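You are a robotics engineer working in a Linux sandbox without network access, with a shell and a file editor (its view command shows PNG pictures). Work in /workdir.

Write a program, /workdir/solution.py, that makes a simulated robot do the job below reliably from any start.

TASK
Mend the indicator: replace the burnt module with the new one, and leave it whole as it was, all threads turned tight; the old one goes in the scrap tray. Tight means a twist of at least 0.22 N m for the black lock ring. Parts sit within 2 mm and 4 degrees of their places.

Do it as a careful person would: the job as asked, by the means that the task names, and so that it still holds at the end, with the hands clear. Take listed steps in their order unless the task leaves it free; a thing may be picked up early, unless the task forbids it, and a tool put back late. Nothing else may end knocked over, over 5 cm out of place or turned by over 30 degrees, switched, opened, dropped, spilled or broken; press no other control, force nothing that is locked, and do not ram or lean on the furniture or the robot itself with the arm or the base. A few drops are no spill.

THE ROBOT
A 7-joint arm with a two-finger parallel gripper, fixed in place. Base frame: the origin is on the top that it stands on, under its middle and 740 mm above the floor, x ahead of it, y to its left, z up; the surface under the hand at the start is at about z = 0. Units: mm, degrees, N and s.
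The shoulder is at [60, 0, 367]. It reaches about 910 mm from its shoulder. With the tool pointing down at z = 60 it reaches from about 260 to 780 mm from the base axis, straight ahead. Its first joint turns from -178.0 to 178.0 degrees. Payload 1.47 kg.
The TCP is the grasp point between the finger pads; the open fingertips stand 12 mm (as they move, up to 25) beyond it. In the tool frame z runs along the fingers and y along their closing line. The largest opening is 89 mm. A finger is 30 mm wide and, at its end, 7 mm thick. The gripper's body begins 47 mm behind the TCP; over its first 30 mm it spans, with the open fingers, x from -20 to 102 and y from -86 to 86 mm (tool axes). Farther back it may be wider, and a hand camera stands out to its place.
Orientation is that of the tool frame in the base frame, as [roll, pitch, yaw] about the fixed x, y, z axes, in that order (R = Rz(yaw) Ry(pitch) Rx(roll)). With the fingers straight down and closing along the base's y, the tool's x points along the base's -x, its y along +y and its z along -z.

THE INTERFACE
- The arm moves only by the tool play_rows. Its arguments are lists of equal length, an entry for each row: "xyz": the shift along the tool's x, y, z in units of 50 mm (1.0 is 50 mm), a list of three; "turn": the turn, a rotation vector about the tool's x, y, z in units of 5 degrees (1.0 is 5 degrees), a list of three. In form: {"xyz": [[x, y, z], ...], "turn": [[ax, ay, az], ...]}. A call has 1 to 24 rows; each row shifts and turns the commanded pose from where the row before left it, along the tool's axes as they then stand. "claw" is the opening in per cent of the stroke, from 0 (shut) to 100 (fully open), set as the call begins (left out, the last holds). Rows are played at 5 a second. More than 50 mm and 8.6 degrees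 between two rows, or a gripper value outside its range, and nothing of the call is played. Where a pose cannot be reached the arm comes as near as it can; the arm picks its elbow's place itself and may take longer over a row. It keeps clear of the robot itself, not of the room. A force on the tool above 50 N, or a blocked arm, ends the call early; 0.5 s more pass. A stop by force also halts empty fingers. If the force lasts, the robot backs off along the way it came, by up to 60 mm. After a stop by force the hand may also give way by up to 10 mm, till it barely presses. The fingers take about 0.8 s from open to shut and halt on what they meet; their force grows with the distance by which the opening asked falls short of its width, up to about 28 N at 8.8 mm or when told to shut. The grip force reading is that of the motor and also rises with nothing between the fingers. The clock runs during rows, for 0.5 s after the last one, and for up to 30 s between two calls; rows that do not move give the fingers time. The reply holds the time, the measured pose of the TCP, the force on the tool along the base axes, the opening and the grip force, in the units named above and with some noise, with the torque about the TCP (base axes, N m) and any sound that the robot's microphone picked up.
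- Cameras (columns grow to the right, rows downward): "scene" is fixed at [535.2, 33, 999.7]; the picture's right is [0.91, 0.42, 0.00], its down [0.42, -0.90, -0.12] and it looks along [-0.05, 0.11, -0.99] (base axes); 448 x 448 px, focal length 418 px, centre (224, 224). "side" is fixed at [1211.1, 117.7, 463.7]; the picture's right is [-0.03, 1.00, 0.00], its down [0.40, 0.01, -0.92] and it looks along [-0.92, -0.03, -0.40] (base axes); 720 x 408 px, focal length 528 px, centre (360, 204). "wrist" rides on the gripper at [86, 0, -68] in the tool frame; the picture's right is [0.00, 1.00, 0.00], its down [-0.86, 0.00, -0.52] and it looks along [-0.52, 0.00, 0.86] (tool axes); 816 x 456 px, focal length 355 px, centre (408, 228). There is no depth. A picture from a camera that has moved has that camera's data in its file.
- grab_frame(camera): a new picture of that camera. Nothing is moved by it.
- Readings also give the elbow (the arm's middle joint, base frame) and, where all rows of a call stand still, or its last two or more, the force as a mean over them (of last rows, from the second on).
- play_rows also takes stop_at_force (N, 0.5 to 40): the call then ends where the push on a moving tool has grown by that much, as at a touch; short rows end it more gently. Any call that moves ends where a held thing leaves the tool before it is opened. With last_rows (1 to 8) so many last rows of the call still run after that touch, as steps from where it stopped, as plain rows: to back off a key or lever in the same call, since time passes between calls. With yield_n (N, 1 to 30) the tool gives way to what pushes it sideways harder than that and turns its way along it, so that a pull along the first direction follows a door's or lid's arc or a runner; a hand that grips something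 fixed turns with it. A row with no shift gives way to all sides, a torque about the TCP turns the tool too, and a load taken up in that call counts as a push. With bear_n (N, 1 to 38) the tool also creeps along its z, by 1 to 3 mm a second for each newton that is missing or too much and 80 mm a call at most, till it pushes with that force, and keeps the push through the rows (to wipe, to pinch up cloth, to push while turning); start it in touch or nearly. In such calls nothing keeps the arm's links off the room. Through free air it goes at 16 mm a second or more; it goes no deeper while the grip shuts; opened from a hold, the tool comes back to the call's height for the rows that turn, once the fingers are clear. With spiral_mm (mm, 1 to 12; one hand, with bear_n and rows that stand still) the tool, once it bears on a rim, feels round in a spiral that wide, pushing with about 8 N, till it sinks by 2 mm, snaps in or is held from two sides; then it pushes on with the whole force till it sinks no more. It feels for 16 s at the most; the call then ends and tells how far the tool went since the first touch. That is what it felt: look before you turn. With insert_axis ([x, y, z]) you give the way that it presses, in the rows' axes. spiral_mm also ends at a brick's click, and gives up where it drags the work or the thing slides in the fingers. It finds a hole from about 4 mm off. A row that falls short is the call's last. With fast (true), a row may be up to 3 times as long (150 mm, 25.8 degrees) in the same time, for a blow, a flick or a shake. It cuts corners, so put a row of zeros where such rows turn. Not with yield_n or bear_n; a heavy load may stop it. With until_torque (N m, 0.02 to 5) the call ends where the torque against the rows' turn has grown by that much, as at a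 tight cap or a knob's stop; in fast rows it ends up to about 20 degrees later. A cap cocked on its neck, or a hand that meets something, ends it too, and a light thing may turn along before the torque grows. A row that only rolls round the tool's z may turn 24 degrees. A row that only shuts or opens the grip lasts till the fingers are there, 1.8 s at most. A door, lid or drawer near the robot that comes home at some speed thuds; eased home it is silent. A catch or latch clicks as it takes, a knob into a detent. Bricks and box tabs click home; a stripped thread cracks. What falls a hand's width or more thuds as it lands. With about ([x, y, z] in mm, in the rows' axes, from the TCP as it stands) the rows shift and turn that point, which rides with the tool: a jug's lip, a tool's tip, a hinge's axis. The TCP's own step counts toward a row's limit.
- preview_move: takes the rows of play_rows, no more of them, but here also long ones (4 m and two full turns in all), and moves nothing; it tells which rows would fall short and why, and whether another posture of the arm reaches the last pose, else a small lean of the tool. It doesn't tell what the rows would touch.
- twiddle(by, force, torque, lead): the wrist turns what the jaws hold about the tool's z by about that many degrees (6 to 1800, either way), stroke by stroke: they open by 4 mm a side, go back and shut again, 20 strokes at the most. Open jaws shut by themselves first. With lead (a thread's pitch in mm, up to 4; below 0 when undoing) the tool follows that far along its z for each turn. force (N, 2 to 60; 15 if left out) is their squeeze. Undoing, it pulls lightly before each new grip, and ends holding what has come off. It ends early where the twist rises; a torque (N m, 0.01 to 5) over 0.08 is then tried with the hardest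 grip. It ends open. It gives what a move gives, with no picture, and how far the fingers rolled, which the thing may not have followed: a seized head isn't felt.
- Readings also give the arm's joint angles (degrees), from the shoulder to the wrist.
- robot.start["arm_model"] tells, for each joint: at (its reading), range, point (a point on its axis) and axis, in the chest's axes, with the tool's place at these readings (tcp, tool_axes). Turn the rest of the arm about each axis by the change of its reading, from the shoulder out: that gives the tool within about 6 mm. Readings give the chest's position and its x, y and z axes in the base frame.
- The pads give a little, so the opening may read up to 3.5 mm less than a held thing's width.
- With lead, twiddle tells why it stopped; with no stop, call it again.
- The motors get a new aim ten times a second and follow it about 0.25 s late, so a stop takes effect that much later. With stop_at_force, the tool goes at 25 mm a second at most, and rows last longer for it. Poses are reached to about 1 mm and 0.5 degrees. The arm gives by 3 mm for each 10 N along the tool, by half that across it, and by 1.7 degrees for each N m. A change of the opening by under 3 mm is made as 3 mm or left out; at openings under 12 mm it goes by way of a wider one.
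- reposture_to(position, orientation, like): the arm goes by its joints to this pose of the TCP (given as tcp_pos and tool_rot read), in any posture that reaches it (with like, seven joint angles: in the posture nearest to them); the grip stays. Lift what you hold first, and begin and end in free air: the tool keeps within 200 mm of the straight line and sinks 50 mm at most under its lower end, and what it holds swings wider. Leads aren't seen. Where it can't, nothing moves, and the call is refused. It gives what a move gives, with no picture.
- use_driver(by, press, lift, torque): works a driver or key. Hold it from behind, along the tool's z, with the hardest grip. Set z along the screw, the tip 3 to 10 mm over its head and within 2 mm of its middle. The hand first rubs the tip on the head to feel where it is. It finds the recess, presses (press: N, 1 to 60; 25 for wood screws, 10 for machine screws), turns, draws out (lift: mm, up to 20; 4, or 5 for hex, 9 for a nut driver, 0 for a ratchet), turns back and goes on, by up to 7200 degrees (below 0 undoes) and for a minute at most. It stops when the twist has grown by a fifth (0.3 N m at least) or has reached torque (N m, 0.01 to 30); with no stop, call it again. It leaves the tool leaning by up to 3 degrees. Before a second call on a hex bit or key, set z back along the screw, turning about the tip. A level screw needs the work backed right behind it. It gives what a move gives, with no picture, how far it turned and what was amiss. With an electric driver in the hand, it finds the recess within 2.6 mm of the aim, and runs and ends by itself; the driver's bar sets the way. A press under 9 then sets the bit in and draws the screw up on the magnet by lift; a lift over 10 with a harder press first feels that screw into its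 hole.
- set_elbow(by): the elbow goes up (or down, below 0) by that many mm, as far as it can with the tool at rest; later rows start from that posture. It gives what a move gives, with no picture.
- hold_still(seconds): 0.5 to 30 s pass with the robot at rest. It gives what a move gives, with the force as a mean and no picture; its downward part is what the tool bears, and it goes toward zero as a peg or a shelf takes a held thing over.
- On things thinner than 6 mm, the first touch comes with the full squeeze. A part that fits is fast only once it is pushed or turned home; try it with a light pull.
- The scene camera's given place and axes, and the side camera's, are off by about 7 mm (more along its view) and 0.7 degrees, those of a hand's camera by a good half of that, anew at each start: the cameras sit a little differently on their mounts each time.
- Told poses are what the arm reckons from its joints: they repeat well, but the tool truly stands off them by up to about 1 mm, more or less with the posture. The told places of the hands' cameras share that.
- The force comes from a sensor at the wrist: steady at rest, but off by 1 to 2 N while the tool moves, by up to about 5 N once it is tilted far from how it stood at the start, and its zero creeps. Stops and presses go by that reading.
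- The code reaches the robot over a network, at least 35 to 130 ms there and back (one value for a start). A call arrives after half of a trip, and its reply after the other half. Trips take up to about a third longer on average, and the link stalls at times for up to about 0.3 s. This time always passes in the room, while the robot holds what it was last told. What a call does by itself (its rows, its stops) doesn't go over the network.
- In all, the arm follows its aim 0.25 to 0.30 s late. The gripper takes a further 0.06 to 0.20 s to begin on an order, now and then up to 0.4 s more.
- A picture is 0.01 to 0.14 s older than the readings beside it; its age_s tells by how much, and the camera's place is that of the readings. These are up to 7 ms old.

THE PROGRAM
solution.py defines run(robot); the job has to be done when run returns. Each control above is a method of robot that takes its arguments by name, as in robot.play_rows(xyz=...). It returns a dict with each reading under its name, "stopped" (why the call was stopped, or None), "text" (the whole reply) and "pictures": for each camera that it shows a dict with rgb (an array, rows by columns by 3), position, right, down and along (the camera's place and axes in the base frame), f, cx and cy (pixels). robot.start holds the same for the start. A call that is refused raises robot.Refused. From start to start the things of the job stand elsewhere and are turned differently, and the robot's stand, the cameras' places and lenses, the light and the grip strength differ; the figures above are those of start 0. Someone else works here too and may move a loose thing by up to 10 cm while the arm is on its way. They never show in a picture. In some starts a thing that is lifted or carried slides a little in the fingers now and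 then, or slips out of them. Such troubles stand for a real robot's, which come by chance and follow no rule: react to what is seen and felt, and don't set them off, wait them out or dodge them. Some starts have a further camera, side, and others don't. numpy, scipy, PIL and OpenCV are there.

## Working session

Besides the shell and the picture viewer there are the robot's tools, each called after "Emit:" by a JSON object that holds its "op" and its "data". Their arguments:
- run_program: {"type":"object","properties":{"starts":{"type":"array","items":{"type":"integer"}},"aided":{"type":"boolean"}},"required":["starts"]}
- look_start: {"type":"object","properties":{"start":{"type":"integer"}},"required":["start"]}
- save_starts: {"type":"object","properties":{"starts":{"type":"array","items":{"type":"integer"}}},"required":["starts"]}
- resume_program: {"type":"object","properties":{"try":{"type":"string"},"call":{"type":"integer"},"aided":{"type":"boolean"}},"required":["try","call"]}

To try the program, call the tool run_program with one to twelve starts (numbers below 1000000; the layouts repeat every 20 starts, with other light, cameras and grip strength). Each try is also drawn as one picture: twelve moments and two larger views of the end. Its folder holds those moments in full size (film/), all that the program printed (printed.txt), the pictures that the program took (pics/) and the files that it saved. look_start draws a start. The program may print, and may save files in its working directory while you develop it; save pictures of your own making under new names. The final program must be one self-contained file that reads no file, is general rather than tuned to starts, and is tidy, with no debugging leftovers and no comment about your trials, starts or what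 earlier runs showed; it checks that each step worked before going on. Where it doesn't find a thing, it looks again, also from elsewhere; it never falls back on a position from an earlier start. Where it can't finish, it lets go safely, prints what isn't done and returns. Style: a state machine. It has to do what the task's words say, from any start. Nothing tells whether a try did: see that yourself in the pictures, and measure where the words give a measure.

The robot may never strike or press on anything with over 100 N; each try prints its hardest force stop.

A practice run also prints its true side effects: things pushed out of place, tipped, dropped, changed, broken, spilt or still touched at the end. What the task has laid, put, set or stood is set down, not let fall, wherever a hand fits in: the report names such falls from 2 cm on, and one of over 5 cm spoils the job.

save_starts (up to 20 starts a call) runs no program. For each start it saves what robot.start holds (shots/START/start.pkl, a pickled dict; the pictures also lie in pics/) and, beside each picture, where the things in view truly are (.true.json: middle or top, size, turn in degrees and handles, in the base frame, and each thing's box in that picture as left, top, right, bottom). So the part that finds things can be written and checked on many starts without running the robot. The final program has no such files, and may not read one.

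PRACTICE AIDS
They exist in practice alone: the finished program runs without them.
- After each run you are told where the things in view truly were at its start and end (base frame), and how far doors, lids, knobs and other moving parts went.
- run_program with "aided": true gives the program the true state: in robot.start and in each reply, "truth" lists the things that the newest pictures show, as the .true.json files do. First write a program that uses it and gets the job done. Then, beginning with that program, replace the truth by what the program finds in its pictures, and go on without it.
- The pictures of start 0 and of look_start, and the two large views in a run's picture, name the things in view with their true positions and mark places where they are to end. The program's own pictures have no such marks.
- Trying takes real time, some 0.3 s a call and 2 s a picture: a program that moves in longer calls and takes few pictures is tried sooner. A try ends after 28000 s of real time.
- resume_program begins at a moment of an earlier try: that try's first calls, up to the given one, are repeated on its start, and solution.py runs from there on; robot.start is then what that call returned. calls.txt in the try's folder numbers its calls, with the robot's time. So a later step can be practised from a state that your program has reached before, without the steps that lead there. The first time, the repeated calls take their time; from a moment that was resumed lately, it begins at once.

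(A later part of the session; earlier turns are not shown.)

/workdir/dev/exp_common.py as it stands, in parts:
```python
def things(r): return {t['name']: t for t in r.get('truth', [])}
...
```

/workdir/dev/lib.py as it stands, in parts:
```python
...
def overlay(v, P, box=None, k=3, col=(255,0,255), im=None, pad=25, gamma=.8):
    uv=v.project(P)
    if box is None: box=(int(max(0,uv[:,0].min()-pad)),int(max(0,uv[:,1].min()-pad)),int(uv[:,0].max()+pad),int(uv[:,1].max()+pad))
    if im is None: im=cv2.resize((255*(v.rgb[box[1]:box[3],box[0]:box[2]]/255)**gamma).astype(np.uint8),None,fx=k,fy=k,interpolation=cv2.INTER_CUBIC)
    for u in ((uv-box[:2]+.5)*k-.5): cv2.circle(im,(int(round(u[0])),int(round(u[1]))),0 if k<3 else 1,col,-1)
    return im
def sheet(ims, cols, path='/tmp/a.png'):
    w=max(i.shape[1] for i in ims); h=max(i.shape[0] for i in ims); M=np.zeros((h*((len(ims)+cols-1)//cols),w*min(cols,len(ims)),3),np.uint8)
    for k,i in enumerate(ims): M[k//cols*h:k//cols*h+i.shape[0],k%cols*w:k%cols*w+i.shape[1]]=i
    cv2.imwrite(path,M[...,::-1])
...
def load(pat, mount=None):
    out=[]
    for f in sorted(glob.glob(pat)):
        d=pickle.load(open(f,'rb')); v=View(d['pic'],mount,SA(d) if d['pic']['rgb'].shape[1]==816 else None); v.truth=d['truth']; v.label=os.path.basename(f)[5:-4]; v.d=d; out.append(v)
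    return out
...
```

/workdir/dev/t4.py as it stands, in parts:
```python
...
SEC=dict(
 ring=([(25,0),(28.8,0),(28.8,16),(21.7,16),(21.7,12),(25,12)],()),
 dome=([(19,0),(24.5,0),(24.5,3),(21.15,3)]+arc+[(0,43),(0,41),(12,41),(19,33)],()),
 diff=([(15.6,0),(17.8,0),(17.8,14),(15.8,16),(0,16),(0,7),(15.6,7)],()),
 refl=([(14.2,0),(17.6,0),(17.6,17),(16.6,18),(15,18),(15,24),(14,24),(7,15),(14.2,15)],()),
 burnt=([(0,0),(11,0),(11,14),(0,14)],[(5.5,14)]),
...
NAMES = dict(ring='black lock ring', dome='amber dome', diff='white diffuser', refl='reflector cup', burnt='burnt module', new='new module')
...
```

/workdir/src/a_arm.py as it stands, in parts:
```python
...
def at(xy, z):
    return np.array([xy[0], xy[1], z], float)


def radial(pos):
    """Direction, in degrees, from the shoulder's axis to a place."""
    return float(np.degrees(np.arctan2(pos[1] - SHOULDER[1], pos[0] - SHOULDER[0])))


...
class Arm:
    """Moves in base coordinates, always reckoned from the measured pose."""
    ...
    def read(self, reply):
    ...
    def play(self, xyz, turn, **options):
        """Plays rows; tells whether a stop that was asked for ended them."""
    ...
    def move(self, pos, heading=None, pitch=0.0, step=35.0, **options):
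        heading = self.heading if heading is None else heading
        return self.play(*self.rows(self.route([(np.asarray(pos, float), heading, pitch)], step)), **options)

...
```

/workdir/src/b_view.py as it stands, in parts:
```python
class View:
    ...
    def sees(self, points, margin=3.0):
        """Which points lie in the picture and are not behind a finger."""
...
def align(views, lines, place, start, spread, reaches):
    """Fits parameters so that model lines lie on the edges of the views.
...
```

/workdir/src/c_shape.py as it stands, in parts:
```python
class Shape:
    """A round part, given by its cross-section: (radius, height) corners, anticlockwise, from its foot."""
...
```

View /tmp/a.png

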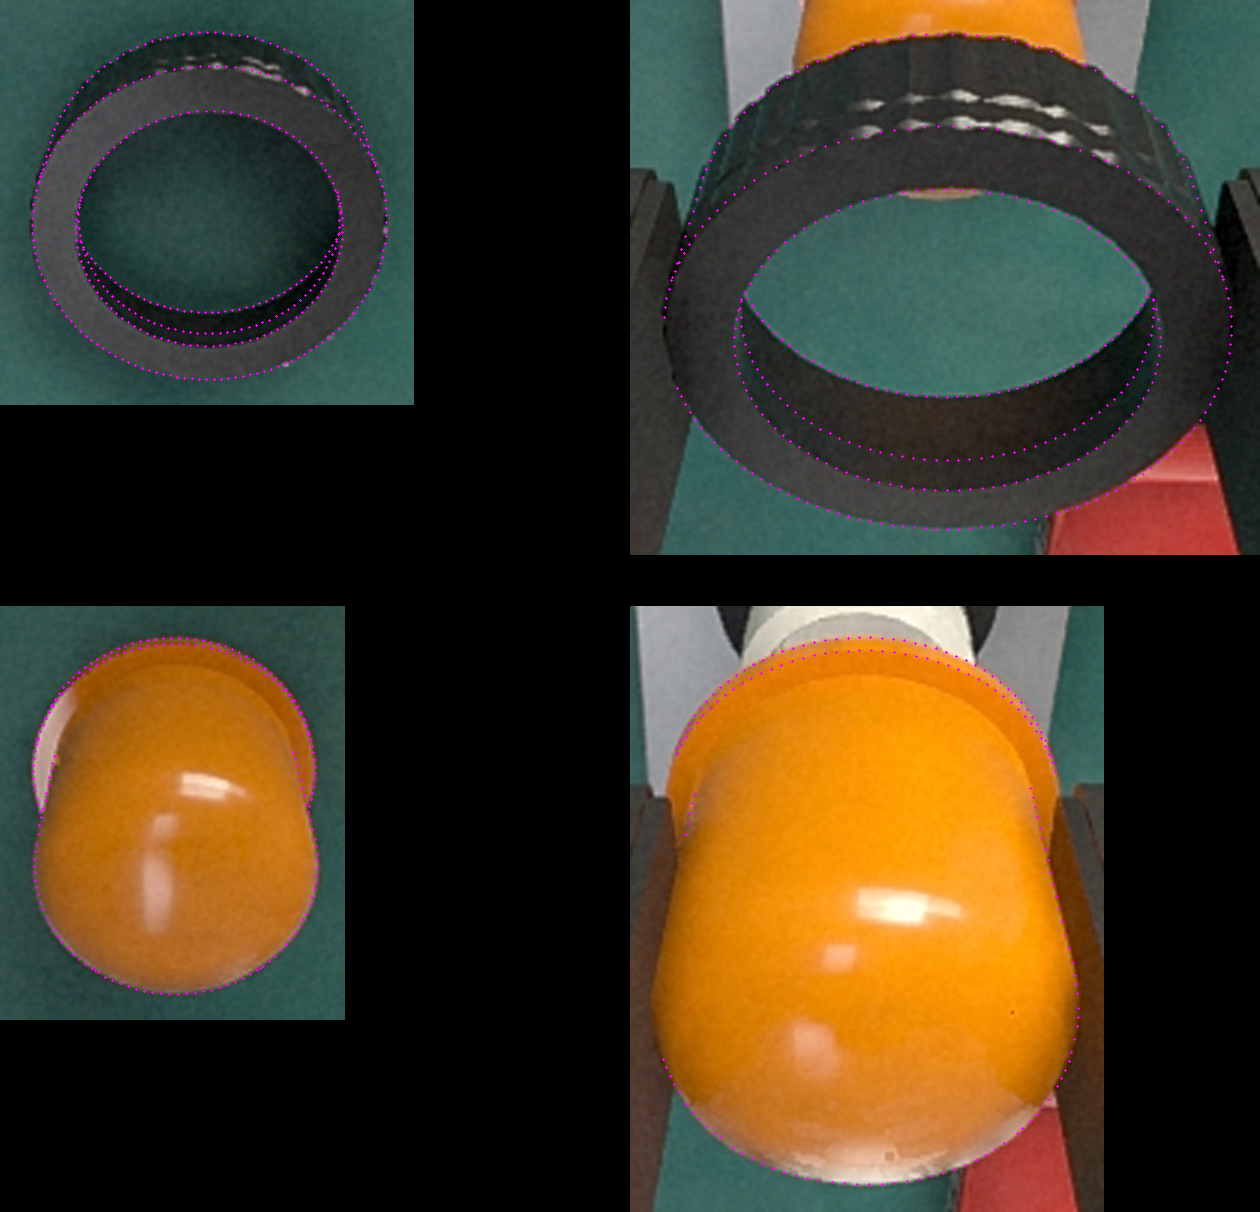

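```bash
cd /workdir && python3 dev/t4.py diff refl burnt new
```

```text
diff ['020_park_diff', '021_park_diff'] truth [599. 151.   8.] fit [598.45 151.07   5.65  -0.58   1.55]
     [15.8 16. ] 76 outward -0.18 sd 0.66 firm 0.66
     [17.8  0. ] 37 outward -0.32 sd 0.25 firm 1.00
     [17.8 14. ] 86 outward -0.06 sd 0.22 firm 1.00
diff ['019_hand_diff'] truth [499.  20. 119.] fit [497.05  20.4  116.69   0.05  -1.42]
     [15.8 16. ] 76 outward -0.08 sd 0.20 firm 0.98
     [17.8  0. ] 37 outward 0.01 sd 0.08 firm 1.00
     [17.8 14. ] 58 outward -0.03 sd 0.42 firm 0.56
refl ['025_park_refl', '026_park_refl'] truth [549. 241.  12.] fit [550.75 241.27  15.73  -0.32  -0.86]
     [ 7. 15.] 33 outward 0.16 sd 0.17 firm 1.00
     [14. 24.] 67 outward -0.10 sd 0.32 firm 1.00
     [14.2  0. ] 13 outward 0.04 sd 0.78 firm 0.77
     [15. 24.] 72 outward -0.19 sd 0.47 firm 1.00
     [16.6 18. ] 53 outward 0.95 sd 0.86 firm 0.79
     [17.6  0. ] 36 outward -0.01 sd 0.34 firm 0.61
     [17.6 17. ] 64 outward 0.05 sd 0.08 firm 1.00
refl ['024_hand_refl'] truth [500.  20. 121.] fit [499.43  19.92 121.36   1.43  -0.36]
     [ 7. 15.] 23 outward 0.30 sd 0.32 firm 0.77
     [14. 24.] 67 outward 0.02 sd 0.23 firm 1.00
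     [14.2  0. ] 11 outward 0.26 sd 0.63 firm 0.41
     [15. 24.] 72 outward 0.01 sd 0.27 firm 0.96
     [16.6 18. ] 47 outward -0.06 sd 0.41 firm 0.60
     [17.6  0. ] 36 outward 0.00 sd 0.14 firm 0.94
     [17.6 17. ] 45 outward -0.23 sd 0.41 firm 0.90
burnt ['030_park_burnt', '031_park_burnt'] truth [451. 240.   7.] fit [450.4  240.06   6.58  -0.01   1.7 ]
     [ 5.5 14. ] 26 outward -0.30 sd 0.36 firm 0.92
     [11.  0.] 24 outward -0.37 sd 0.17 firm 1.00
     [11. 14.] 53 outward -0.02 sd 0.18 firm 1.00
burnt ['029_hand_burnt'] truth [499.  21. 116.] fit [496.22  20.93 112.83   0.22  -0.32]
     [ 5.5 14. ] 26 outward -0.16 sd 0.23 firm 0.92
     [11.  0.] 24 outward -0.02 sd 0.14 firm 1.00
     [11. 14.] 46 outward 0.02 sd 0.18 firm 0.97
new ['035_new', '036_new'] truth [652. -40.  11.] fit [651.07 -39.64   9.27   1.     2.12]
     [ 5.5 14. ] 26 outward -0.09 sd 0.34 firm 1.00
     [11.  0.] 24 outward 0.01 sd 0.27 firm 0.73
     [11. 14.] 53 outward 0.03 sd 0.16 firm 1.00
new ['038_hand_new'] truth [652. -40. 115.] fit [649.88 -39.09 113.38  -0.46   4.5 ]
     [ 5.5 14. ] 26 outward 0.09 sd 0.46 firm 0.87
     [11.  0.] 23 outward -0.04 sd 0.22 firm 0.94
     [11. 14.] 45 outward 0.00 sd 0.20 firm 0.95
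```

View /tmp/a.png

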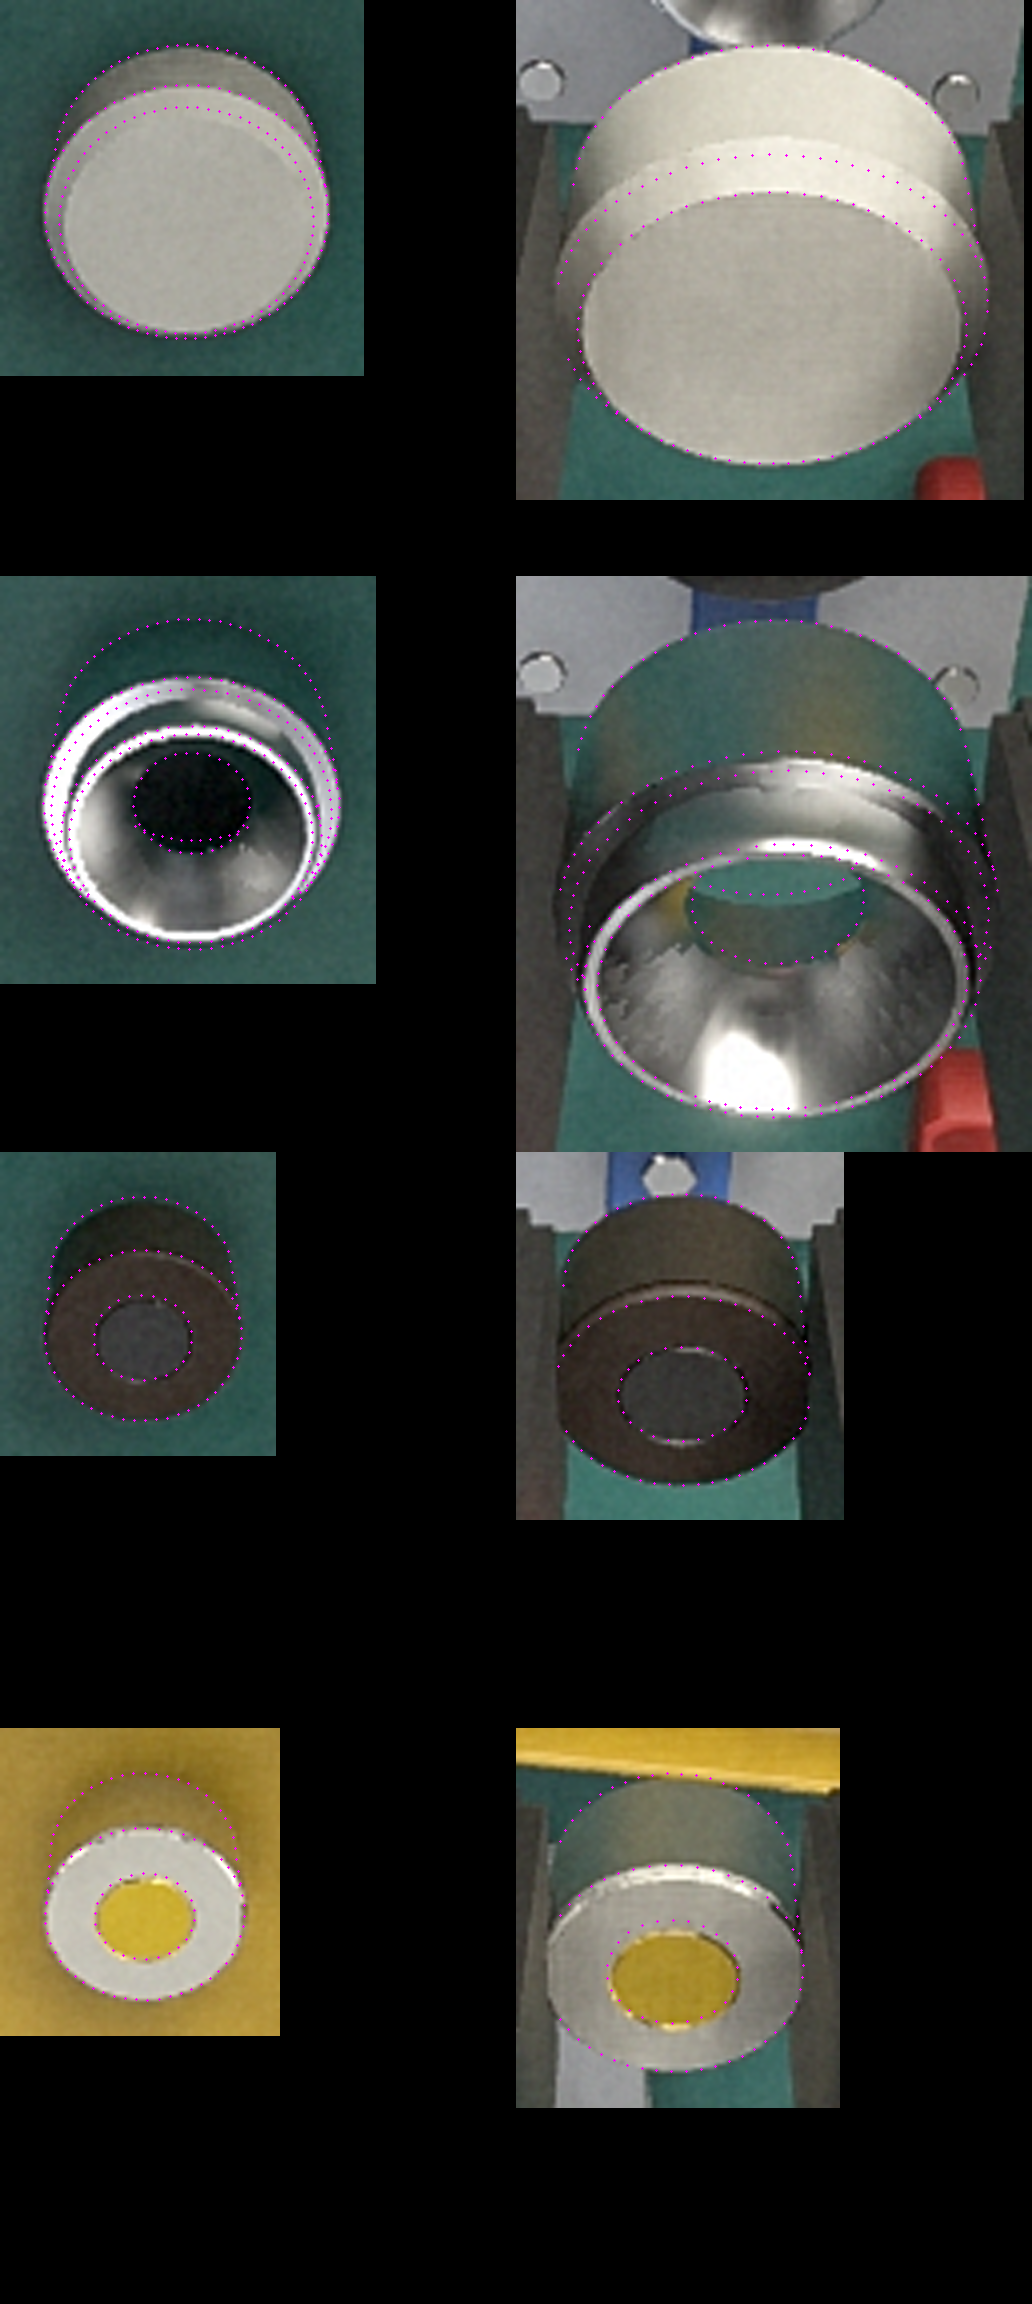

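```bash
cd /workdir && cat > dev/t5.py <<'EOF'
__name__='x'
exec(open('/workdir/dev/t4.py').read())
D='/workdir/runs/015_start30/'
SEAT=dict(ring=40,dome=44,diff=62,refl=44,burnt=44,new=44)
PREV=dict(dome='ring',diff='dome',refl='diff',burnt='refl')
def groups(key):
    G=[]
    v=load(D+f'shot_*_park_{key}.pkl',M)
    if v: G.append((v,0))
    if key=='new': G.append((load(D+'shot_03[56]*.pkl',M),4))
    if key in PREV: G.append((load(D+f'shot_*_stack_after_{PREV[key]}.pkl',M),SEAT[key]))
    v=load(D+f'shot_*_seated_{key}.pkl',M)
    if v: G.append((v,SEAT[key]))
    g=load(D+f'shot_*_grip_{key}.pkl',M); h=load(D+f'shot_*_hand_{key}.pkl',M)
    for w in g:
        foot=SEAT[key] if w.hand[0][2]>60 else (4 if key=='new' else 0)
        G.append(([w],foot))
    return G
def refine(key,sec,marks,H,show=True):
    sec=np.array(sec,float); marks=np.array(marks,float).reshape(-1,2); G=groups(key); xy=[np.array(g[0][0].truth[NAMES[key]]['centre'][:2]) for g in G]
    views=[]
    for k,(vs,z) in enumerate(G):
        for w in vs: w.g=k; w.foot=z; views.append(w)
    n=len(sec); m=len(marks); ng=len(G)
    xy=np.concatenate(xy); d=np.zeros(2*(n+m))
    for stage,(sp,reaches) in enumerate(((1e-3,(6,4,3,2)),(.6,(3,2.5,2)),(.3,(2,1.5,1.5)))):
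        shape=Shape(sec,[tuple(x) for x in marks]); h=shape.height/2
        def lines(v,w):
            c=at(v[2*w.g:2*w.g+2],w.foot+h); p,t=shape.lines(w.eye-c); k=w.sees(p+c); p,t=p[k],t[k]
            rz=np.c_[np.hypot(p[:,0],p[:,1]),p[:,2]+h]; A=sec[None]; B=np.roll(sec,-1,0)[None]-A
            s=np.clip(((rz[:,None]-A)*B).sum(2)/(B*B).sum(2),0,1); dist=np.linalg.norm(A+s[...,None]*B-rz[:,None],axis=2); j=dist.argmin(1); i=np.arange(len(p))
            W=np.zeros((len(p),n+m)); W[i,j]=1-s[i,j]; W[i,(j+1)%n]+=s[i,j]
            for q in range(m):
                k=(abs(rz[:,0]-marks[q,0])<.01)&(abs(rz[:,1]-h-np.sign(marks[q,1]-h)*h)<.01); W[k]=0; W[k,n+q]=1
            return np.c_[p,W],np.c_[t,0*W]
        def place(v,w,Q):
            p=Q[:,:3].copy(); dd=Q[:,3:]@v[2*ng:].reshape(-1,2); r=np.hypot(p[:,0],p[:,1])
            p[:,:2]*=(1+dd[:,:1]/r[:,None]); p[:,2]+=dd[:,1]
            return p+at(v[2*w.g:2*w.g+2],w.foot+h)
        spr=np.full((n+m,2),sp); spr[:n][(sec[:,1]==0),1]=1e-3; spr[:n][sec[:,0]==0]=1e-3; spr[n:,1]=1e-3
        v=align(views,lines,place,np.r_[xy,0*d],np.r_[[3]*2*ng,spr.ravel()],reaches); xy=v[:2*ng]; dd=v[2*ng:].reshape(-1,2)
        ims=[overlay(w,place(v,w,lines(v,w)[0]),k=3,pad=6) for w in views]
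        sec=sec+dd[:n]; marks=marks+dd[n:]
        sec[sec[:,0]<.01,0]=0
    print(key,'\n',sec.round(2).tolist(),marks.round(2).tolist(),'\n',xy.reshape(-1,2).round(2).tolist())
    return ims
ims=[]
ims+=refine('diff',[(15.6,0),(17.8,0),(17.8,12.6),(15.4,16),(0,16),(0,7),(15.6,7)],(),16)
ims+=refine('refl',[(14.2,0),(17.6,0),(17.6,18),(15,18),(15,24),(14,24),(7,15),(14.2,15)],(),24)
sheet(ims,4); ims=[]
ims+=refine('burnt',[(0,0),(11,0),(11,13),(10.4,13.6),(5.4,13.6),(5.4,14),(0,14)],(),14)
ims+=refine('new',[(0,0),(11,0),(11,13),(10.4,13.6),(5.4,13.6),(5.4,14),(0,14)],(),14)
sheet(ims,4,'/tmp/b.png')
refine('ring',*SEC['ring'],16); refine('dome',*SEC['dome'],43)
EOF
python3 dev/t5.py
```

```text
diff 
 [[15.6, 0.0], [17.85, 0.32], [17.77, 12.39], [15.06, 15.53], [0.0, 16.0], [0.0, 7.0], [15.6, 7.0]] [] 
 [[599.04, 151.16], [499.57, 20.03], [498.86, 19.86], [499.35, 20.64], [599.15, 151.45]]
refl 
 [[14.39, 0.55], [17.82, -0.02], [17.94, 18.13], [15.48, 18.01], [14.61, 24.14], [14.43, 23.42], [7.29, 15.71], [14.2, 15.0]] [] 
 [[549.22, 241.24], [499.45, 20.13], [499.48, 19.57], [499.18, 20.28], [548.87, 240.99]]
burnt 
 [[0.0, 0.0], [10.95, 0.47], [11.06, 13.05], [10.62, 13.86], [5.13, 13.6], [4.87, 13.97], [0.0, 14.0]] [] 
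 [[450.3, 240.04], [499.46, 19.94], [499.21, 20.54]]
new 
 [[0.0, 0.0], [11.07, 0.35], [11.18, 12.92], [11.11, 13.11], [5.35, 13.49], [5.3, 13.44], [0.0, 14.0]] [] 
 [[651.75, -39.73], [499.13, 19.36], [650.98, -39.74]]
ring 
 [[25.18, 0.58], [28.62, 0.36], [28.49, 16.64], [21.56, 16.72], [21.7, 12.63], [25.0, 12.0]] [] 
 [[401.29, 151.1], [500.67, 20.48], [401.14, 150.81]]
dome 
 [[19.0, 0.0], [24.48, -0.02], [24.54, 3.37], [21.12, 3.0], [21.1, 33.05], [21.04, 35.16], [19.91, 37.23], [18.59, 39.39], [17.56, 40.49], [15.43, 41.91], [13.38, 42.75], [11.15, 43.0], [0.0, 43.0], [0.0, 41.0], [12.0, 41.0], [19.0, 33.0]] [] 
 [[498.72, 149.84], [499.52, 20.98], [501.85, 20.36], [498.88, 20.06], [498.41, 149.21]]
```

View /tmp/a.png

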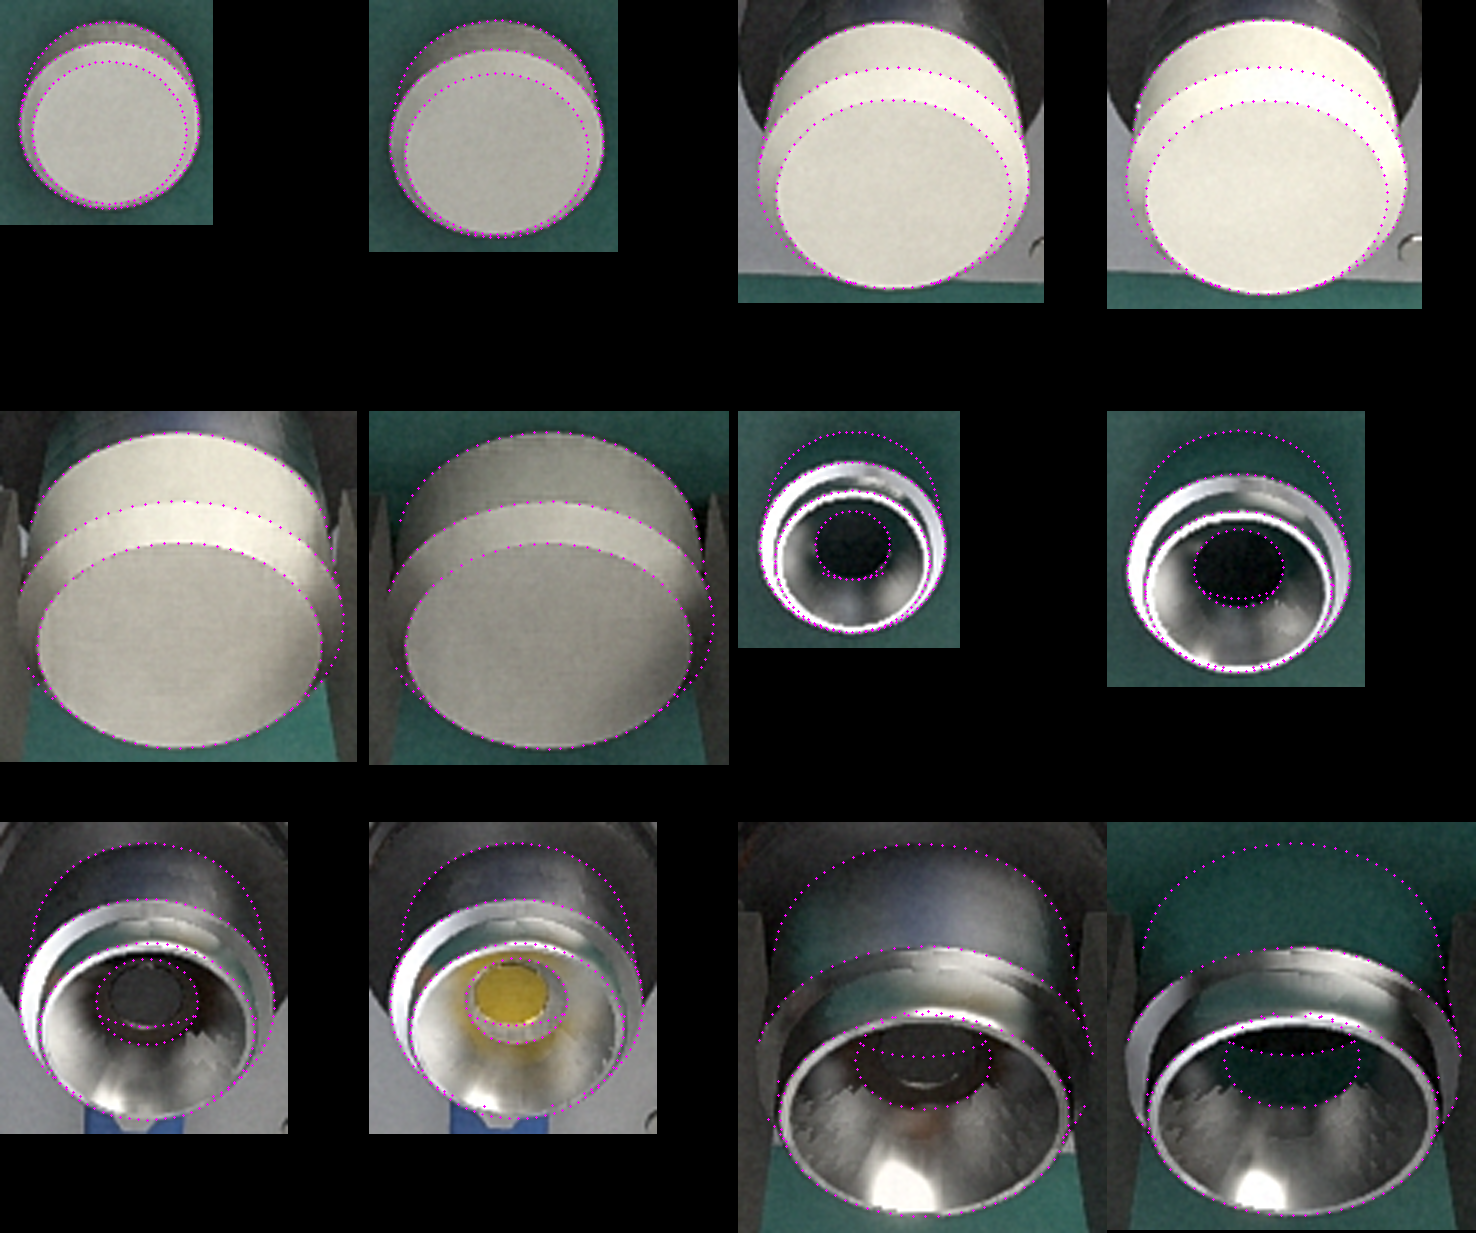

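```bash
cd /workdir && cut -c1-420 runs/013_start10/printed.txt; echo; cut -c1-420 runs/013_start23/printed.txt | head -20; echo; cut -c1-300 runs/012_start10/printed.txt | head -60
```

```text
   after regrip 180.0 undo [0.08, 0.01, 0.06, -0.03, -0.03, -0.01, 0.02, -0.04, -0.04, -0.04, -0.04, 0.0, -0.03, 0.03] -173.0
until 0.3 1 p [500.1, 19.5, 58.1] h -8.1 F [0.0, -1.7, 0.0] Tz -0.23 w 57.6 stopped in row 19: the torque grew by the amount asked; the commanded pose is now the measured one 
   yaw 177.0
   after regrip 176.0 undo [-0.11, 0.12, 0.09, 0.11, -0.17, -0.12, 0.01, 0.09, -0.11, -0.03, -0.07, -0.06, -0.02, -0.02] -178.0
until 0.4 1 p [500.6, 19.8, 58.4] h 2.7 F [0.1, 0.6, -0.1] Tz -0.06 w 57.6 stopped in row 15: the torque grew by the amount asked; the commanded pose is now the measured one 
   yaw 175.0
   after regrip 175.0 undo [-0.17, -0.15, -0.27, -0.19, -0.16, -0.07, -0.05, -0.07, -0.04, -0.04, -0.04, -0.04, -0.04, -0.03] -175.0
until 0.5 1 p [500.8, 19.7, 59.3] h 5.3 F [0.2, -3.2, 0.5] Tz -0.15 w 56.7 stopped in row 19: the torque grew by the amount asked; the commanded pose is now the measured one 
   yaw 174.0
   after regrip 174.0 undo [-0.05, -0.41, -0.26, -0.14, -0.12, -0.17, -0.2, -0.18, -0.05, -0.25, -0.24, -0.28, -0.16, 0.07] 178.0
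until 0.4 3 p [500.4, 19.8, 58.5] h 20.0 F [0.1, 1.2, -0.1] Tz -0.5 w 57.9 stopped in row 13: the torque grew by the amount asked; the commanded pose is now the measured one 
   yaw 174.0
   after regrip 174.0 undo [-0.02, 0.0, -0.25, 0.01, 0.01, -0.2, -0.08, -0.29, -0.03, 0.0, 0.05, 0.11, -0.1, -0.42] 174.0
until 0.15 10 p [501.0, 20.0, 58.6] h 32.0 F [2.2, 0.2, -0.2] Tz -0.16 w 56.7 stopped in row 5: the torque grew by the amount asked; the commanded pose is now the measured one 
   yaw 179.0
   after regrip 179.0 undo [0.13, -0.04, -0.01, -0.07, -0.03, 0.05, -0.06, 0.01, -0.02, -0.01, -0.05, -0.03, -0.04, -0.04] -174.0
twiddle 0.3 p [499.5, 19.5, 58.9] h 25.5 F [-0.1, 0.0, -0.1] Tz 0.0 w 72.3 the twist at the wrist rose to the torque asked for  [-3.0, 27.0, 4.6, 134.3, -6.2, 18.7, -18.4] ['fingers rolled: 40.0', 'strokes: 2', 'stopped: the twist at the wrist rose to the torque asked for']
   yaw 171.0
   after regrip 171.0 undo [-0.54, -0.53, -0.67, -0.67, -0.69, -0.75, -0.29, -0.62, -0.5, -0.51, -0.47, -0.41, -0.28, -0.46] 172.0
twiddle 0.4 p [500.7, 19.9, 58.4] h 24.9 F [0.2, 0.2, 0.0] Tz -0.01 w 71.1 the twist at the wrist rose to the torque asked for  [-2.7, 27.2, 4.4, 134.0, -6.0, 18.8, -18.0] ['fingers rolled: 10.0', 'strokes: 2', 'stopped: the twist at the wrist rose to the torque asked for']
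   yaw 171.0
   after regrip 171.0 undo [-0.34, -0.26, -0.3, -0.45, -0.23, -0.47, -0.2, -0.51, -0.2, -0.26, -0.11, -0.27, -0.16, -0.25] 171.0
twiddle 0.5 p [501.4, 20.0, 58.9] h 21.7 F [0.0, 0.2, 0.0] Tz -0.01 w 71.1 the twist at the wrist rose to the torque asked for  [-2.3, 27.2, 4.2, 133.6, -4.9, 19.3, -15.8] ['fingers rolled: 19.0', 'strokes: 2', 'stopped: the twist at the wrist rose to the torque asked for']
   yaw 169.0
   after regrip 169.0 undo [-0.06, -0.02, 0.09, -0.25, -0.28, -0.2, 0.2, 0.03, -0.03, 0.08, -0.2, -0.25, -0.39, -0.38] 169.0

   after regrip 180.0 undo [0.09, -0.02, 0.05, 0.08, -0.01, -0.01, -0.03, -0.04, -0.02, -0.03, -0.03, -0.03, -0.03, -0.03] -172.0
until 0.3 1 p [550.2, 69.7, 58.9] h -3.6 F [-0.6, -0.7, 0.0] Tz 0.1 w 58.0 stopped in row 19: the torque grew by the amount asked; the commanded pose is now the measured one 
   yaw 177.0
   after regrip 177.0 undo [-0.1, -0.16, -0.11, -0.09, -0.05, -0.09, 0.05, -0.08, -0.04, -0.02, -0.03, -0.03, -0.04, -0.02] -173.0
until 0.4 1 p [550.6, 69.9, 58.8] h 4.2 F [-1.3, 0.1, 0.3] Tz -0.14 w 57.2 stopped in row 18: the torque grew by the amount asked; the commanded pose is now the measured one 
   yaw 176.0
   after regrip 176.0 undo [-0.28, -0.16, -0.16, -0.02, 0.05, -0.15, -0.15, -0.09, 0.03, -0.02, -0.05, 0.0, -0.04, -0.03] -176.0
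until 0.5 1 p [550.3, 70.0, 58.8] h 7.3 F [-0.9, 0.9, 0.3] Tz -0.27 w 56.7 stopped in row 23: the torque grew by the amount asked; the commanded pose is now the measured one 
   yaw 175.0
   after regrip 175.0 undo [-0.3, -0.25, -0.08, -0.28, -0.06, -0.37, -0.19, -0.21, 0.09, -0.09, -0.15, -0.04, -0.13, -0.23] 175.0
until 0.4 3 p [549.8, 69.8, 58.5] h 28.7 F [-0.2, -2.3, 1.0] Tz -0.17 w 56.7 stopped in row 12: the torque grew by the amount asked; the commanded pose is now the measured one 
   yaw 175.0
   after regrip 175.0 undo [0.22, 0.16, -0.18, 0.09, -0.34, -0.23, 0.15, -0.24, 0.19, 0.15, -0.19, 0.04, 0.12, -0.11] 180.0
until 0.15 10 p [550.8, 70.4, 59.8] h 31.9 F [1.0, 1.7, 0.5] Tz -0.23 w 56.7 stopped in row 6: the torque grew by the amount asked; the commanded pose is now the measured one 
   yaw 178.0
   after regrip 178.0 undo [0.23, -0.09, 0.09, -0.01, 0.14, -0.06, 0.1, -0.11, -0.1, 0.02, -0.03, -0.02, -0.03, -0.02] -175.0
twiddle 0.3 p [550.6, 70.1, 58.9] h 31.0 F [-0.5, 0.0, 0.4] Tz 0.0 w 72.3 the twist at the wrist rose to the torque asked for  [1.9, 33.4, 5.8, 121.8, -7.5, 25.1, -17.5] ['fingers rolled: 41.0', 'strokes: 2', 'stopped: the twist at the wrist rose to the torque asked for']
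   yaw 176.0
   after regrip 176.0 undo [-0.12, -0.33, -0.09, 0.0, 0.09, -0.09, -0.05, 0.01, 0.03, -0.03, 0.03, 0.03, 0.04, -0.03] -174.0
twiddle 0.4 p [549.4, 69.4, 58.4] h 43.0 F [-0.2, -0.3, 0.0] Tz 0.01 w 72.0 the twist at the wrist rose to the torque asked for  [-0.6, 33.7, 8.1, 121.6, -10.8, 25.7, -27.1] ['fingers rolled: 40.0', 'strokes: 2', 'stopped: the twist at the wrist rose to the torque asked for']

grip p [499.7, 19.9, 58.1] h -57.8 F [-0.5, -0.5, 2.8] Tz -0.05 w 57.3  
  u p [499.7, 19.9, 58.0] h -56.7 F [0.6, -0.3, 1.9] Tz -0.01 w 57.3  
  u p [499.7, 19.9, 57.9] h -55.8 F [3.7, 0.9, -0.1] Tz 0.04 w 57.3  
  u p [499.7, 19.9, 57.9] h -54.6 F [0.5, 0.2, 0.2] Tz 0.0 w 57.3  
  u p [499.7, 19.9, 58.0] h -53.7 F [1.9, 0.3, 0.2] Tz -0.02 w 56.7  
  u p [499.7, 19.9, 58.0] h -52.5 F [1.4, 0.0, -0.3] Tz 0.0 w 56.7  
  u p [499.7, 19.9, 58.0] h -51.7 F [1.0, 0.1, -0.2] Tz -0.03 w 56.7  
  u p [499.7, 19.9, 58.1] h -50.7 F [0.9, 0.1, -0.3] Tz -0.02 w 56.7  
  u p [499.7, 19.9, 58.1] h -49.6 F [0.8, 0.2, -0.1] Tz -0.04 w 56.7  
p [499.7, 19.2, 58.7] h 50.5 F [0.8, -0.7, -0.3] Tz 0.03 w 56.7  
grip p [500.4, 20.3, 60.1] h 60.4 F [0.9, -0.9, 0.8] Tz 0.02 w 57.9  
p [500.8, 19.4, 59.4] h -9.5 F [-0.4, -3.6, 0.2] Tz 0.03 w 57.9  
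  t p [500.7, 19.4, 59.3] h -11.2 F [-0.1, -3.3, 0.3] Tz 0.01 w 57.9  
  t p [500.7, 19.4, 59.2] h -12.6 F [0.0, -2.7, 0.7] Tz 0.03 w 57.9  
  t p [500.7, 19.4, 59.2] h -14.3 F [1.1, -2.6, 0.1] Tz 0.03 w 57.9  
  t p [500.6, 19.4, 59.2] h -15.8 F [1.1, -3.4, 0.0] Tz 0.02 w 57.9  
  t p [500.6, 19.4, 59.2] h -17.1 F [1.5, -3.3, 0.0] Tz 0.02 w 57.9  
  t p [500.6, 19.4, 59.2] h -18.8 F [1.2, -2.7, 0.0] Tz 0.02 w 57.9  
  t p [500.5, 19.4, 59.2] h -20.0 F [1.3, -2.7, 0.0] Tz 0.03 w 57.9  
  t p [500.6, 19.4, 59.2] h -21.5 F [1.0, -2.9, 0.1] Tz 0.0 w 57.9  
  t p [500.5, 19.4, 59.2] h -23.0 F [1.4, -3.5, -0.1] Tz 0.03 w 57.9  
  t p [500.5, 19.4, 59.2] h -24.5 F [1.3, -3.5, -0.1] Tz 0.03 w 57.9  
  t p [500.4, 19.4, 59.2] h -25.9 F [1.6, -2.9, 0.1] Tz 0.01 w 57.9  
  t p [500.4, 19.4, 59.2] h -27.5 F [1.5, -2.5, 0.1] Tz 0.04 w 57.9  
  t p [500.4, 19.4, 59.2] h -28.8 F [1.5, -2.5, 0.0] Tz 0.04 w 57.9  
  t p [500.4, 19.4, 59.2] h -30.7 F [1.6, -2.8, 0.1] Tz 0.04 w 57.9  
  t p [500.4, 19.4, 59.2] h -32.0 F [1.7, -2.9, -0.1] Tz 0.04 w 57.9  
  t p [500.4, 19.3, 59.2] h -33.4 F [1.5, -2.9, -0.1] Tz 0.04 w 57.9  
  t p [500.4, 19.3, 59.2] h -34.8 F [1.6, -2.6, -0.1] Tz 0.03 w 57.9  
  t p [500.4, 19.3, 59.1] h -36.8 F [0.3, -2.6, 0.0] Tz 0.03 w 57.9  
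  t p [500.4, 19.3, 59.1] h -38.0 F [1.6, -2.8, 0.1] Tz 0.03 w 57.9  
  t p [500.3, 19.4, 59.1] h -39.8 F [1.6, -2.8, 0.0] Tz 0.04 w 57.9  
  t p [500.3, 19.3, 59.1] h -41.1 F [0.7, -2.9, 0.0] Tz 0.04 w 57.9  
  t p [500.3, 19.3, 59.1] h -42.5 F [0.8, -3.2, -0.1] Tz 0.02 w 57.9  
  t p [500.3, 19.3, 59.1] h -43.9 F [0.7, -3.1, 0.1] Tz 0.04 w 57.9  
  t p [500.3, 19.3, 59.1] h -45.6 F [0.6, -3.3, 0.1] Tz 0.02 w 57.9  
  t p [500.1, 19.3, 58.9] h -46.9 F [0.9, -3.3, 0.0] Tz 0.07 w 57.9  
  t p [500.1, 19.4, 59.0] h -48.7 F [1.4, -2.6, 0.1] Tz 0.07 w 57.9  
  t p [500.1, 19.5, 59.0] h -49.9 F [-0.3, -2.7, 1.5] Tz -0.03 w 57.9  
  t p [500.0, 19.7, 59.1] h -51.1 F [0.5, -3.7, 0.2] Tz 0.31 w 57.9  
  hold p [499.9, 19.8, 59.0] h -51.5 F [-0.4, -2.8, 1.2] Tz -0.14 w 57.9  
  hold p [499.8, 20.0, 59.2] h -51.6 F [-0.5, -2.8, 1.0] Tz -0.21 w 57.9  
  hold p [499.8, 20.0, 59.1] h -51.6 F [0.0, -2.3, 1.1] Tz -0.18 w 57.9  
([500.0, 20.0, 43.0], 0, 177.0) p [500.9, 20.1, 60.1] h -51.6 F [0.0, 0.1, 0.0] Tz 0.0 w 68.1  
regrip p [499.1, 20.0, 59.4] h -21.2 F [-2.1, -2.0, 0.3] Tz 0.14 w 57.9  
  T p [499.2, 20.0, 59.1] h -21.8 F [-2.2, -2.4, 0.1] Tz 0.34 w 57.9  
  T p [499.1, 20.0, 59.0] h -22.7 F [-3.2, -3.7, 1.8] Tz 0.13 w 57.9  
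  T p [499.4, 20.0, 58.8] h -23.6 F [-0.6, -3.4, -0.1] Tz 0.38 w 57.9  
  T p [499.4, 20.0, 58.7] h -24.7 F [-0.1, -3.0, 0.0] Tz 0.5 w 57.9  
  T p [499.4, 20.1, 58.6] h -25.4 F [-0.1, -3.2, 0.9] Tz 0.35 w 57.9  
  T p [499.5, 20.0, 58.7] h -26.2 F [-1.5, -3.4, 0.2] Tz 0.6 w 57.9  
  T p [499.4, 20.1, 58.7] h -27.0 F [0.3, -3.8, 0.0] Tz 0.41 w 57.9  
  T p [499.5, 20.1, 58.8] h -28.2 F [-0.4, -4.4, 0.2] Tz 0.63 w 57.9  
  T p [499.2, 20.2, 58.7] h -29.1 F [-0.7, -3.8, 0.5] Tz 0.61 w 57.9  
  T p [499.4, 20.1, 58.7] h -30.1 F [-1.8, -2.5, 0.9] Tz 0.43 w 57.9  
  T p [499.3, 20.2, 58.6] h -31.3 F [-2.4, -3.1, 1.1] Tz 0.5 w 57.9  
  T p [499.3, 20.2, 58.6] h -32.3 F [-0.7, -3.2, 0.1] Tz 0.5 w 57.9  
  T p [499.6, 20.0, 58.6] h -33.6 F [-2.5, -1.9, 0.8] Tz 0.33 w 57.6  
  T p [499.5, 20.1, 58.6] h -34.7 F [-1.0, -2.7, 0.2] Tz 0.38 w 57.6  
  T p [499.2, 20.3, 58.7] h -35.8 F [-0.4, -2.8, 0.0] Tz 0.35 w 57.6  
```

```bash
cd /workdir && cat src/a_arm.py dev/exp_common.py > solution.py && cat >> solution.py <<'EOF'
def run(robot):
    a = Arm(robot); C = np.array(things(robot.start)['amber dome']['centre'][:2]); az = radial(C)
    a.read(robot.reposture_to(position=[C[0], C[1], 300], orientation=[180,0,az], like=[az,0,0,120,0,60,0]))
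    a.move(at(C,200), 0); a.read(robot.hold_still(seconds=0.5))
    def test(row, n, reps, **kw):
        D = []
        for k in range(reps):
            p, R = a.pos, a.rot; s = 1 if (k//3)%2 == 0 else -1
            a.play([[s*x/50 for x in row]]*n + [[0,0,0]]*2, [[0,0,0]]*(n+2), **kw)
            D.append((R.T@(a.pos-p) - s*n*np.array(row)).round(1).tolist())
        print(row, n, kw, 'rms', np.sqrt((np.array(D)**2).mean(0)).round(2), D)
    for d in (.1,.2,.3,.45,.6,1,2,5): test([d,0,0],1,9)
    for d in (.3,.45,1,5): test([0,0,d],1,9)
    test([0,0,.2],20,9); test([0,0,.4],10,9); test([0,0,1],8,9); test([0,0,1],8,9,stop_at_force=3); test([0,0,1],8,6,yield_n=2)
EOF
```

```text
(no output)
```

Emit:
{"op": "run_program", "data": {"starts": [30], "aided": true}}

```text
start 30: the program ran to its end; ended at 275 s after 153 calls; force stops 0; side effects: none; picture: runs/017_start30/film.png
truly, at the start (base frame, mm): new module middle [652.0, -40.0, 11.0], turned 169.0 degrees; amber dome middle [500.0, 20.0, 65.0], turned 180.0 degrees; black lock ring middle [500.0, 20.0, 43.0], turned 180.0 degrees; scrap top [280.0, -70.0, 4.0], turned 180.0 degrees; leaflet middle [579.0, -278.0, 133.0], turned 178.0 degrees; scrap tray middle [280.0, -70.0, 10.0], turned 180.0 degrees
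truly, at the end (base frame, mm): new module middle [652.0, -40.0, 11.0], turned 169.0 degrees; amber dome middle [500.0, 20.0, 65.0], turned 180.0 degrees; black lock ring middle [500.0, 20.0, 43.0], turned 180.0 degrees; scrap top [280.0, -70.0, 4.0], turned 180.0 degrees; spares tray middle [652.0, -40.0, 10.0], turned 169.0 degrees; scrap tray middle [280.0, -70.0, 10.0], turned 180.0 degrees; leaflet middle [579.0, -278.0, 133.0], turned 178.0 degrees
2], [0.7, 0.0, 0.0], [-0.1, -0.1, -0.2], [-0.6, 0.0, 0.1], [0.1, 0.0, 0.1], [0.2, -0.1, 0.1]]
[1, 0, 0] 1 {} rms [0.68 0.37 0.09] [[0.4, -0.6, 0.1], [0.2, 0.7, -0.1], [-1.1, -0.1, 0.0], [1.0, 0.0, 0.0], [-0.2, -0.5, -0.0], [-0.2, 0.2, 0.1], [0.1, -0.1, 0.0], [-1.1, -0.0, -0.0], [0.7, 0.3, -0.2]]
[2, 0, 0] 1 {} rms [0.51 0.67 0.32] [[-0.3, -0.5, 0.1], [0.5, 0.6, -0.1], [-0.2, -0.9, 0.0], [-0.1, 0.7, 0.2], [0.2, 0.5, -0.9], [0.8, -0.7, -0.0], [-1.1, 0.7, 0.0], [0.2, -0.7, 0.2], [0.2, 0.6, 0.1]]
[5, 0, 0] 1 {} rms [0.39 0.2  0.19] [[0.0, -0.1, -0.2], [-0.5, -0.1, 0.0], [0.4, -0.4, 0.3], [0.2, 0.1, -0.2], [-0.6, 0.2, 0.2], [0.1, 0.1, 0.1], [0.2, 0.1, -0.2], [-0.2, -0.1, 0.2], [0.7, -0.3, 0.1]]
[0, 0, 0.3] 1 {} rms [0.08 0.05 0.48] [[-0.1, -0.0, -0.4], [0.0, 0.0, -0.3], [-0.0, 0.0, 0.8], [0.0, 0.0, 0.3], [-0.2, -0.1, -0.7], [0.0, 0.0, 0.3], [0.0, 0.0, -0.3], [0.0, 0.0, -0.3], [-0.1, 0.1, 0.6]]
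[0, 0, 0.45] 1 {} rms [0.18 0.05 0.5 ] [[0.0, 0.0, -0.4], [-0.2, 0.0, 0.6], [0.1, 0.0, -0.5], [0.0, 0.0, 0.4], [0.4, -0.1, -0.4], [-0.0, 0.0, 0.5], [0.0, 0.0, -0.4], [-0.3, 0.1, 0.7], [0.0, -0.0, -0.5]]
[0, 0, 1] 1 {} rms [0.09 0.11 0.08] [[-0.0, 0.1, -0.0], [-0.1, -0.1, 0.1], [-0.0, 0.0, -0.0], [0.1, 0.1, 0.0], [0.0, -0.2, 0.1], [0.0, 0.1, -0.0], [-0.2, 0.1, 0.2], [-0.1, 0.0, -0.0], [-0.0, -0.1, 0.0]]
[0, 0, 5] 1 {} rms [0.2  0.09 0.57] [[0.1, 0.1, -1.0], [0.3, -0.1, 0.3], [0.2, 0.0, -0.1], [-0.2, -0.1, 0.9], [-0.3, -0.0, -0.8], [0.2, -0.0, 0.1], [0.1, 0.1, 0.2], [0.1, 0.0, 0.2], [-0.2, 0.2, -0.5]]
[0, 0, 0.2] 20 {} rms [0.51 0.23 0.61] [[-0.2, -0.2, 0.4], [-0.4, 0.0, 0.1], [1.1, -0.2, -0.8], [-0.1, 0.1, 1.1], [-0.9, 0.4, -0.0], [0.3, -0.4, 0.1], [-0.1, 0.2, -1.1], [-0.0, -0.1, 0.3], [-0.2, 0.1, 0.2]]
[0, 0, 0.4] 10 {} rms [0.2  0.24 0.58] [[-0.0, 0.0, -0.7], [0.3, 0.1, 0.1], [0.3, 0.3, 0.6], [0.0, -0.5, -0.3], [0.1, 0.2, -0.1], [0.1, -0.0, -0.2], [-0.3, -0.2, 0.8], [0.2, 0.2, 0.4], [-0.2, 0.2, -1.1]]
[0, 0, 1] 8 {} rms [0.35 0.12 0.42] [[0.2, -0.1, 0.2], [0.1, 0.0, 0.1], [0.3, 0.0, 0.2], [-0.2, 0.1, 0.3], [0.1, 0.2, -0.8], [-0.7, -0.1, 0.7], [-0.0, 0.1, -0.3], [0.2, 0.0, 0.2], [0.6, -0.2, -0.4]]
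[0, 0, 1] 8 {'stop_at_force': 3} rms [0.41 0.25 0.55] [[-0.5, 0.1, 0.1], [0.1, -0.3, 0.0], [-0.3, 0.2, 0.1], [0.6, -0.6, 0.5], [-0.5, 0.2, -1.0], [-0.1, -0.1, 0.7], [0.3, -0.1, 0.1], [-0.3, 0.0, -0.6], [0.6, 0.1, 0.8]]
[0, 0, 1] 8 {'yield_n': 2} rms [0.29 0.18 0.5 ] [[-0.1, 0.1, -0.1], [-0.4, -0.1, -0.3], [0.2, 0.3, -0.4], [-0.5, -0.1, 0.6], [0.2, 0.2, 0.3], [-0.1, -0.2, -0.9]]
```

```bash
cd /workdir && head -6 runs/017_start30/printed.txt
```

```text
[0.1, 0, 0] 1 {} rms [0.17 0.37 0.07] [[0.4, 1.1, 0.2], [-0.2, -0.0, -0.0], [-0.1, 0.0, 0.0], [0.1, 0.0, 0.0], [0.1, 0.0, 0.0], [0.1, 0.0, 0.0], [-0.1, 0.0, 0.0], [-0.1, 0.0, 0.0], [-0.1, 0.0, 0.0]]
[0.2, 0, 0] 1 {} rms [0.39 0.22 0.06] [[-0.2, 0.0, 0.0], [-0.2, 0.0, 0.0], [0.8, -0.5, -0.1], [0.2, -0.0, -0.1], [-0.6, 0.4, 0.1], [0.2, 0.0, 0.0], [-0.1, 0.0, 0.0], [-0.2, 0.0, 0.0], [0.4, -0.2, 0.0]]
[0.3, 0, 0] 1 {} rms [0.3 0.  0. ] [[-0.3, 0.0, 0.0], [-0.3, 0.0, 0.0], [-0.3, 0.0, 0.0], [0.3, 0.0, 0.0], [0.3, 0.0, 0.0], [0.3, 0.0, 0.0], [-0.3, 0.0, 0.0], [-0.3, 0.0, 0.0], [-0.3, 0.0, 0.0]]
[0.45, 0, 0] 1 {} rms [0.53 0.14 0.09] [[0.8, -0.3, 0.2], [-0.4, 0.0, 0.0], [0.7, -0.2, -0.1], [0.4, 0.0, 0.0], [-0.6, -0.0, 0.1], [0.4, 0.0, 0.0], [-0.4, 0.0, 0.0], [-0.4, 0.0, 0.0], [0.5, -0.2, 0.1]]
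[0.6, 0, 0] 1 {} rms [0.48 0.28 0.15] [[0.5, 0.7, 0.2], [-0.6, 0.0, 0.0], [0.4, -0.2, -0.2], [-0.6, 0.4, 0.2], [0.7, 0.0, 0.0], [-0.1, -0.1, -0.2], [-0.6, 0.0, 0.1], [0.1, 0.0, 0.1], [0.2, -0.1, 0.1]]
[1, 0, 0] 1 {} rms [0.68 0.37 0.09] [[0.4, -0.6, 0.1], [0.2, 0.7, -0.1], [-1.1, -0.1, 0.0], [1.0, 0.0, 0.0], [-0.2, -0.5, -0.0], [-0.2, 0.2, 0.1], [0.1, -0.1, 0.0], [-1.1, -0.0, -0.0], [0.7, 0.3, -0.2]]
```

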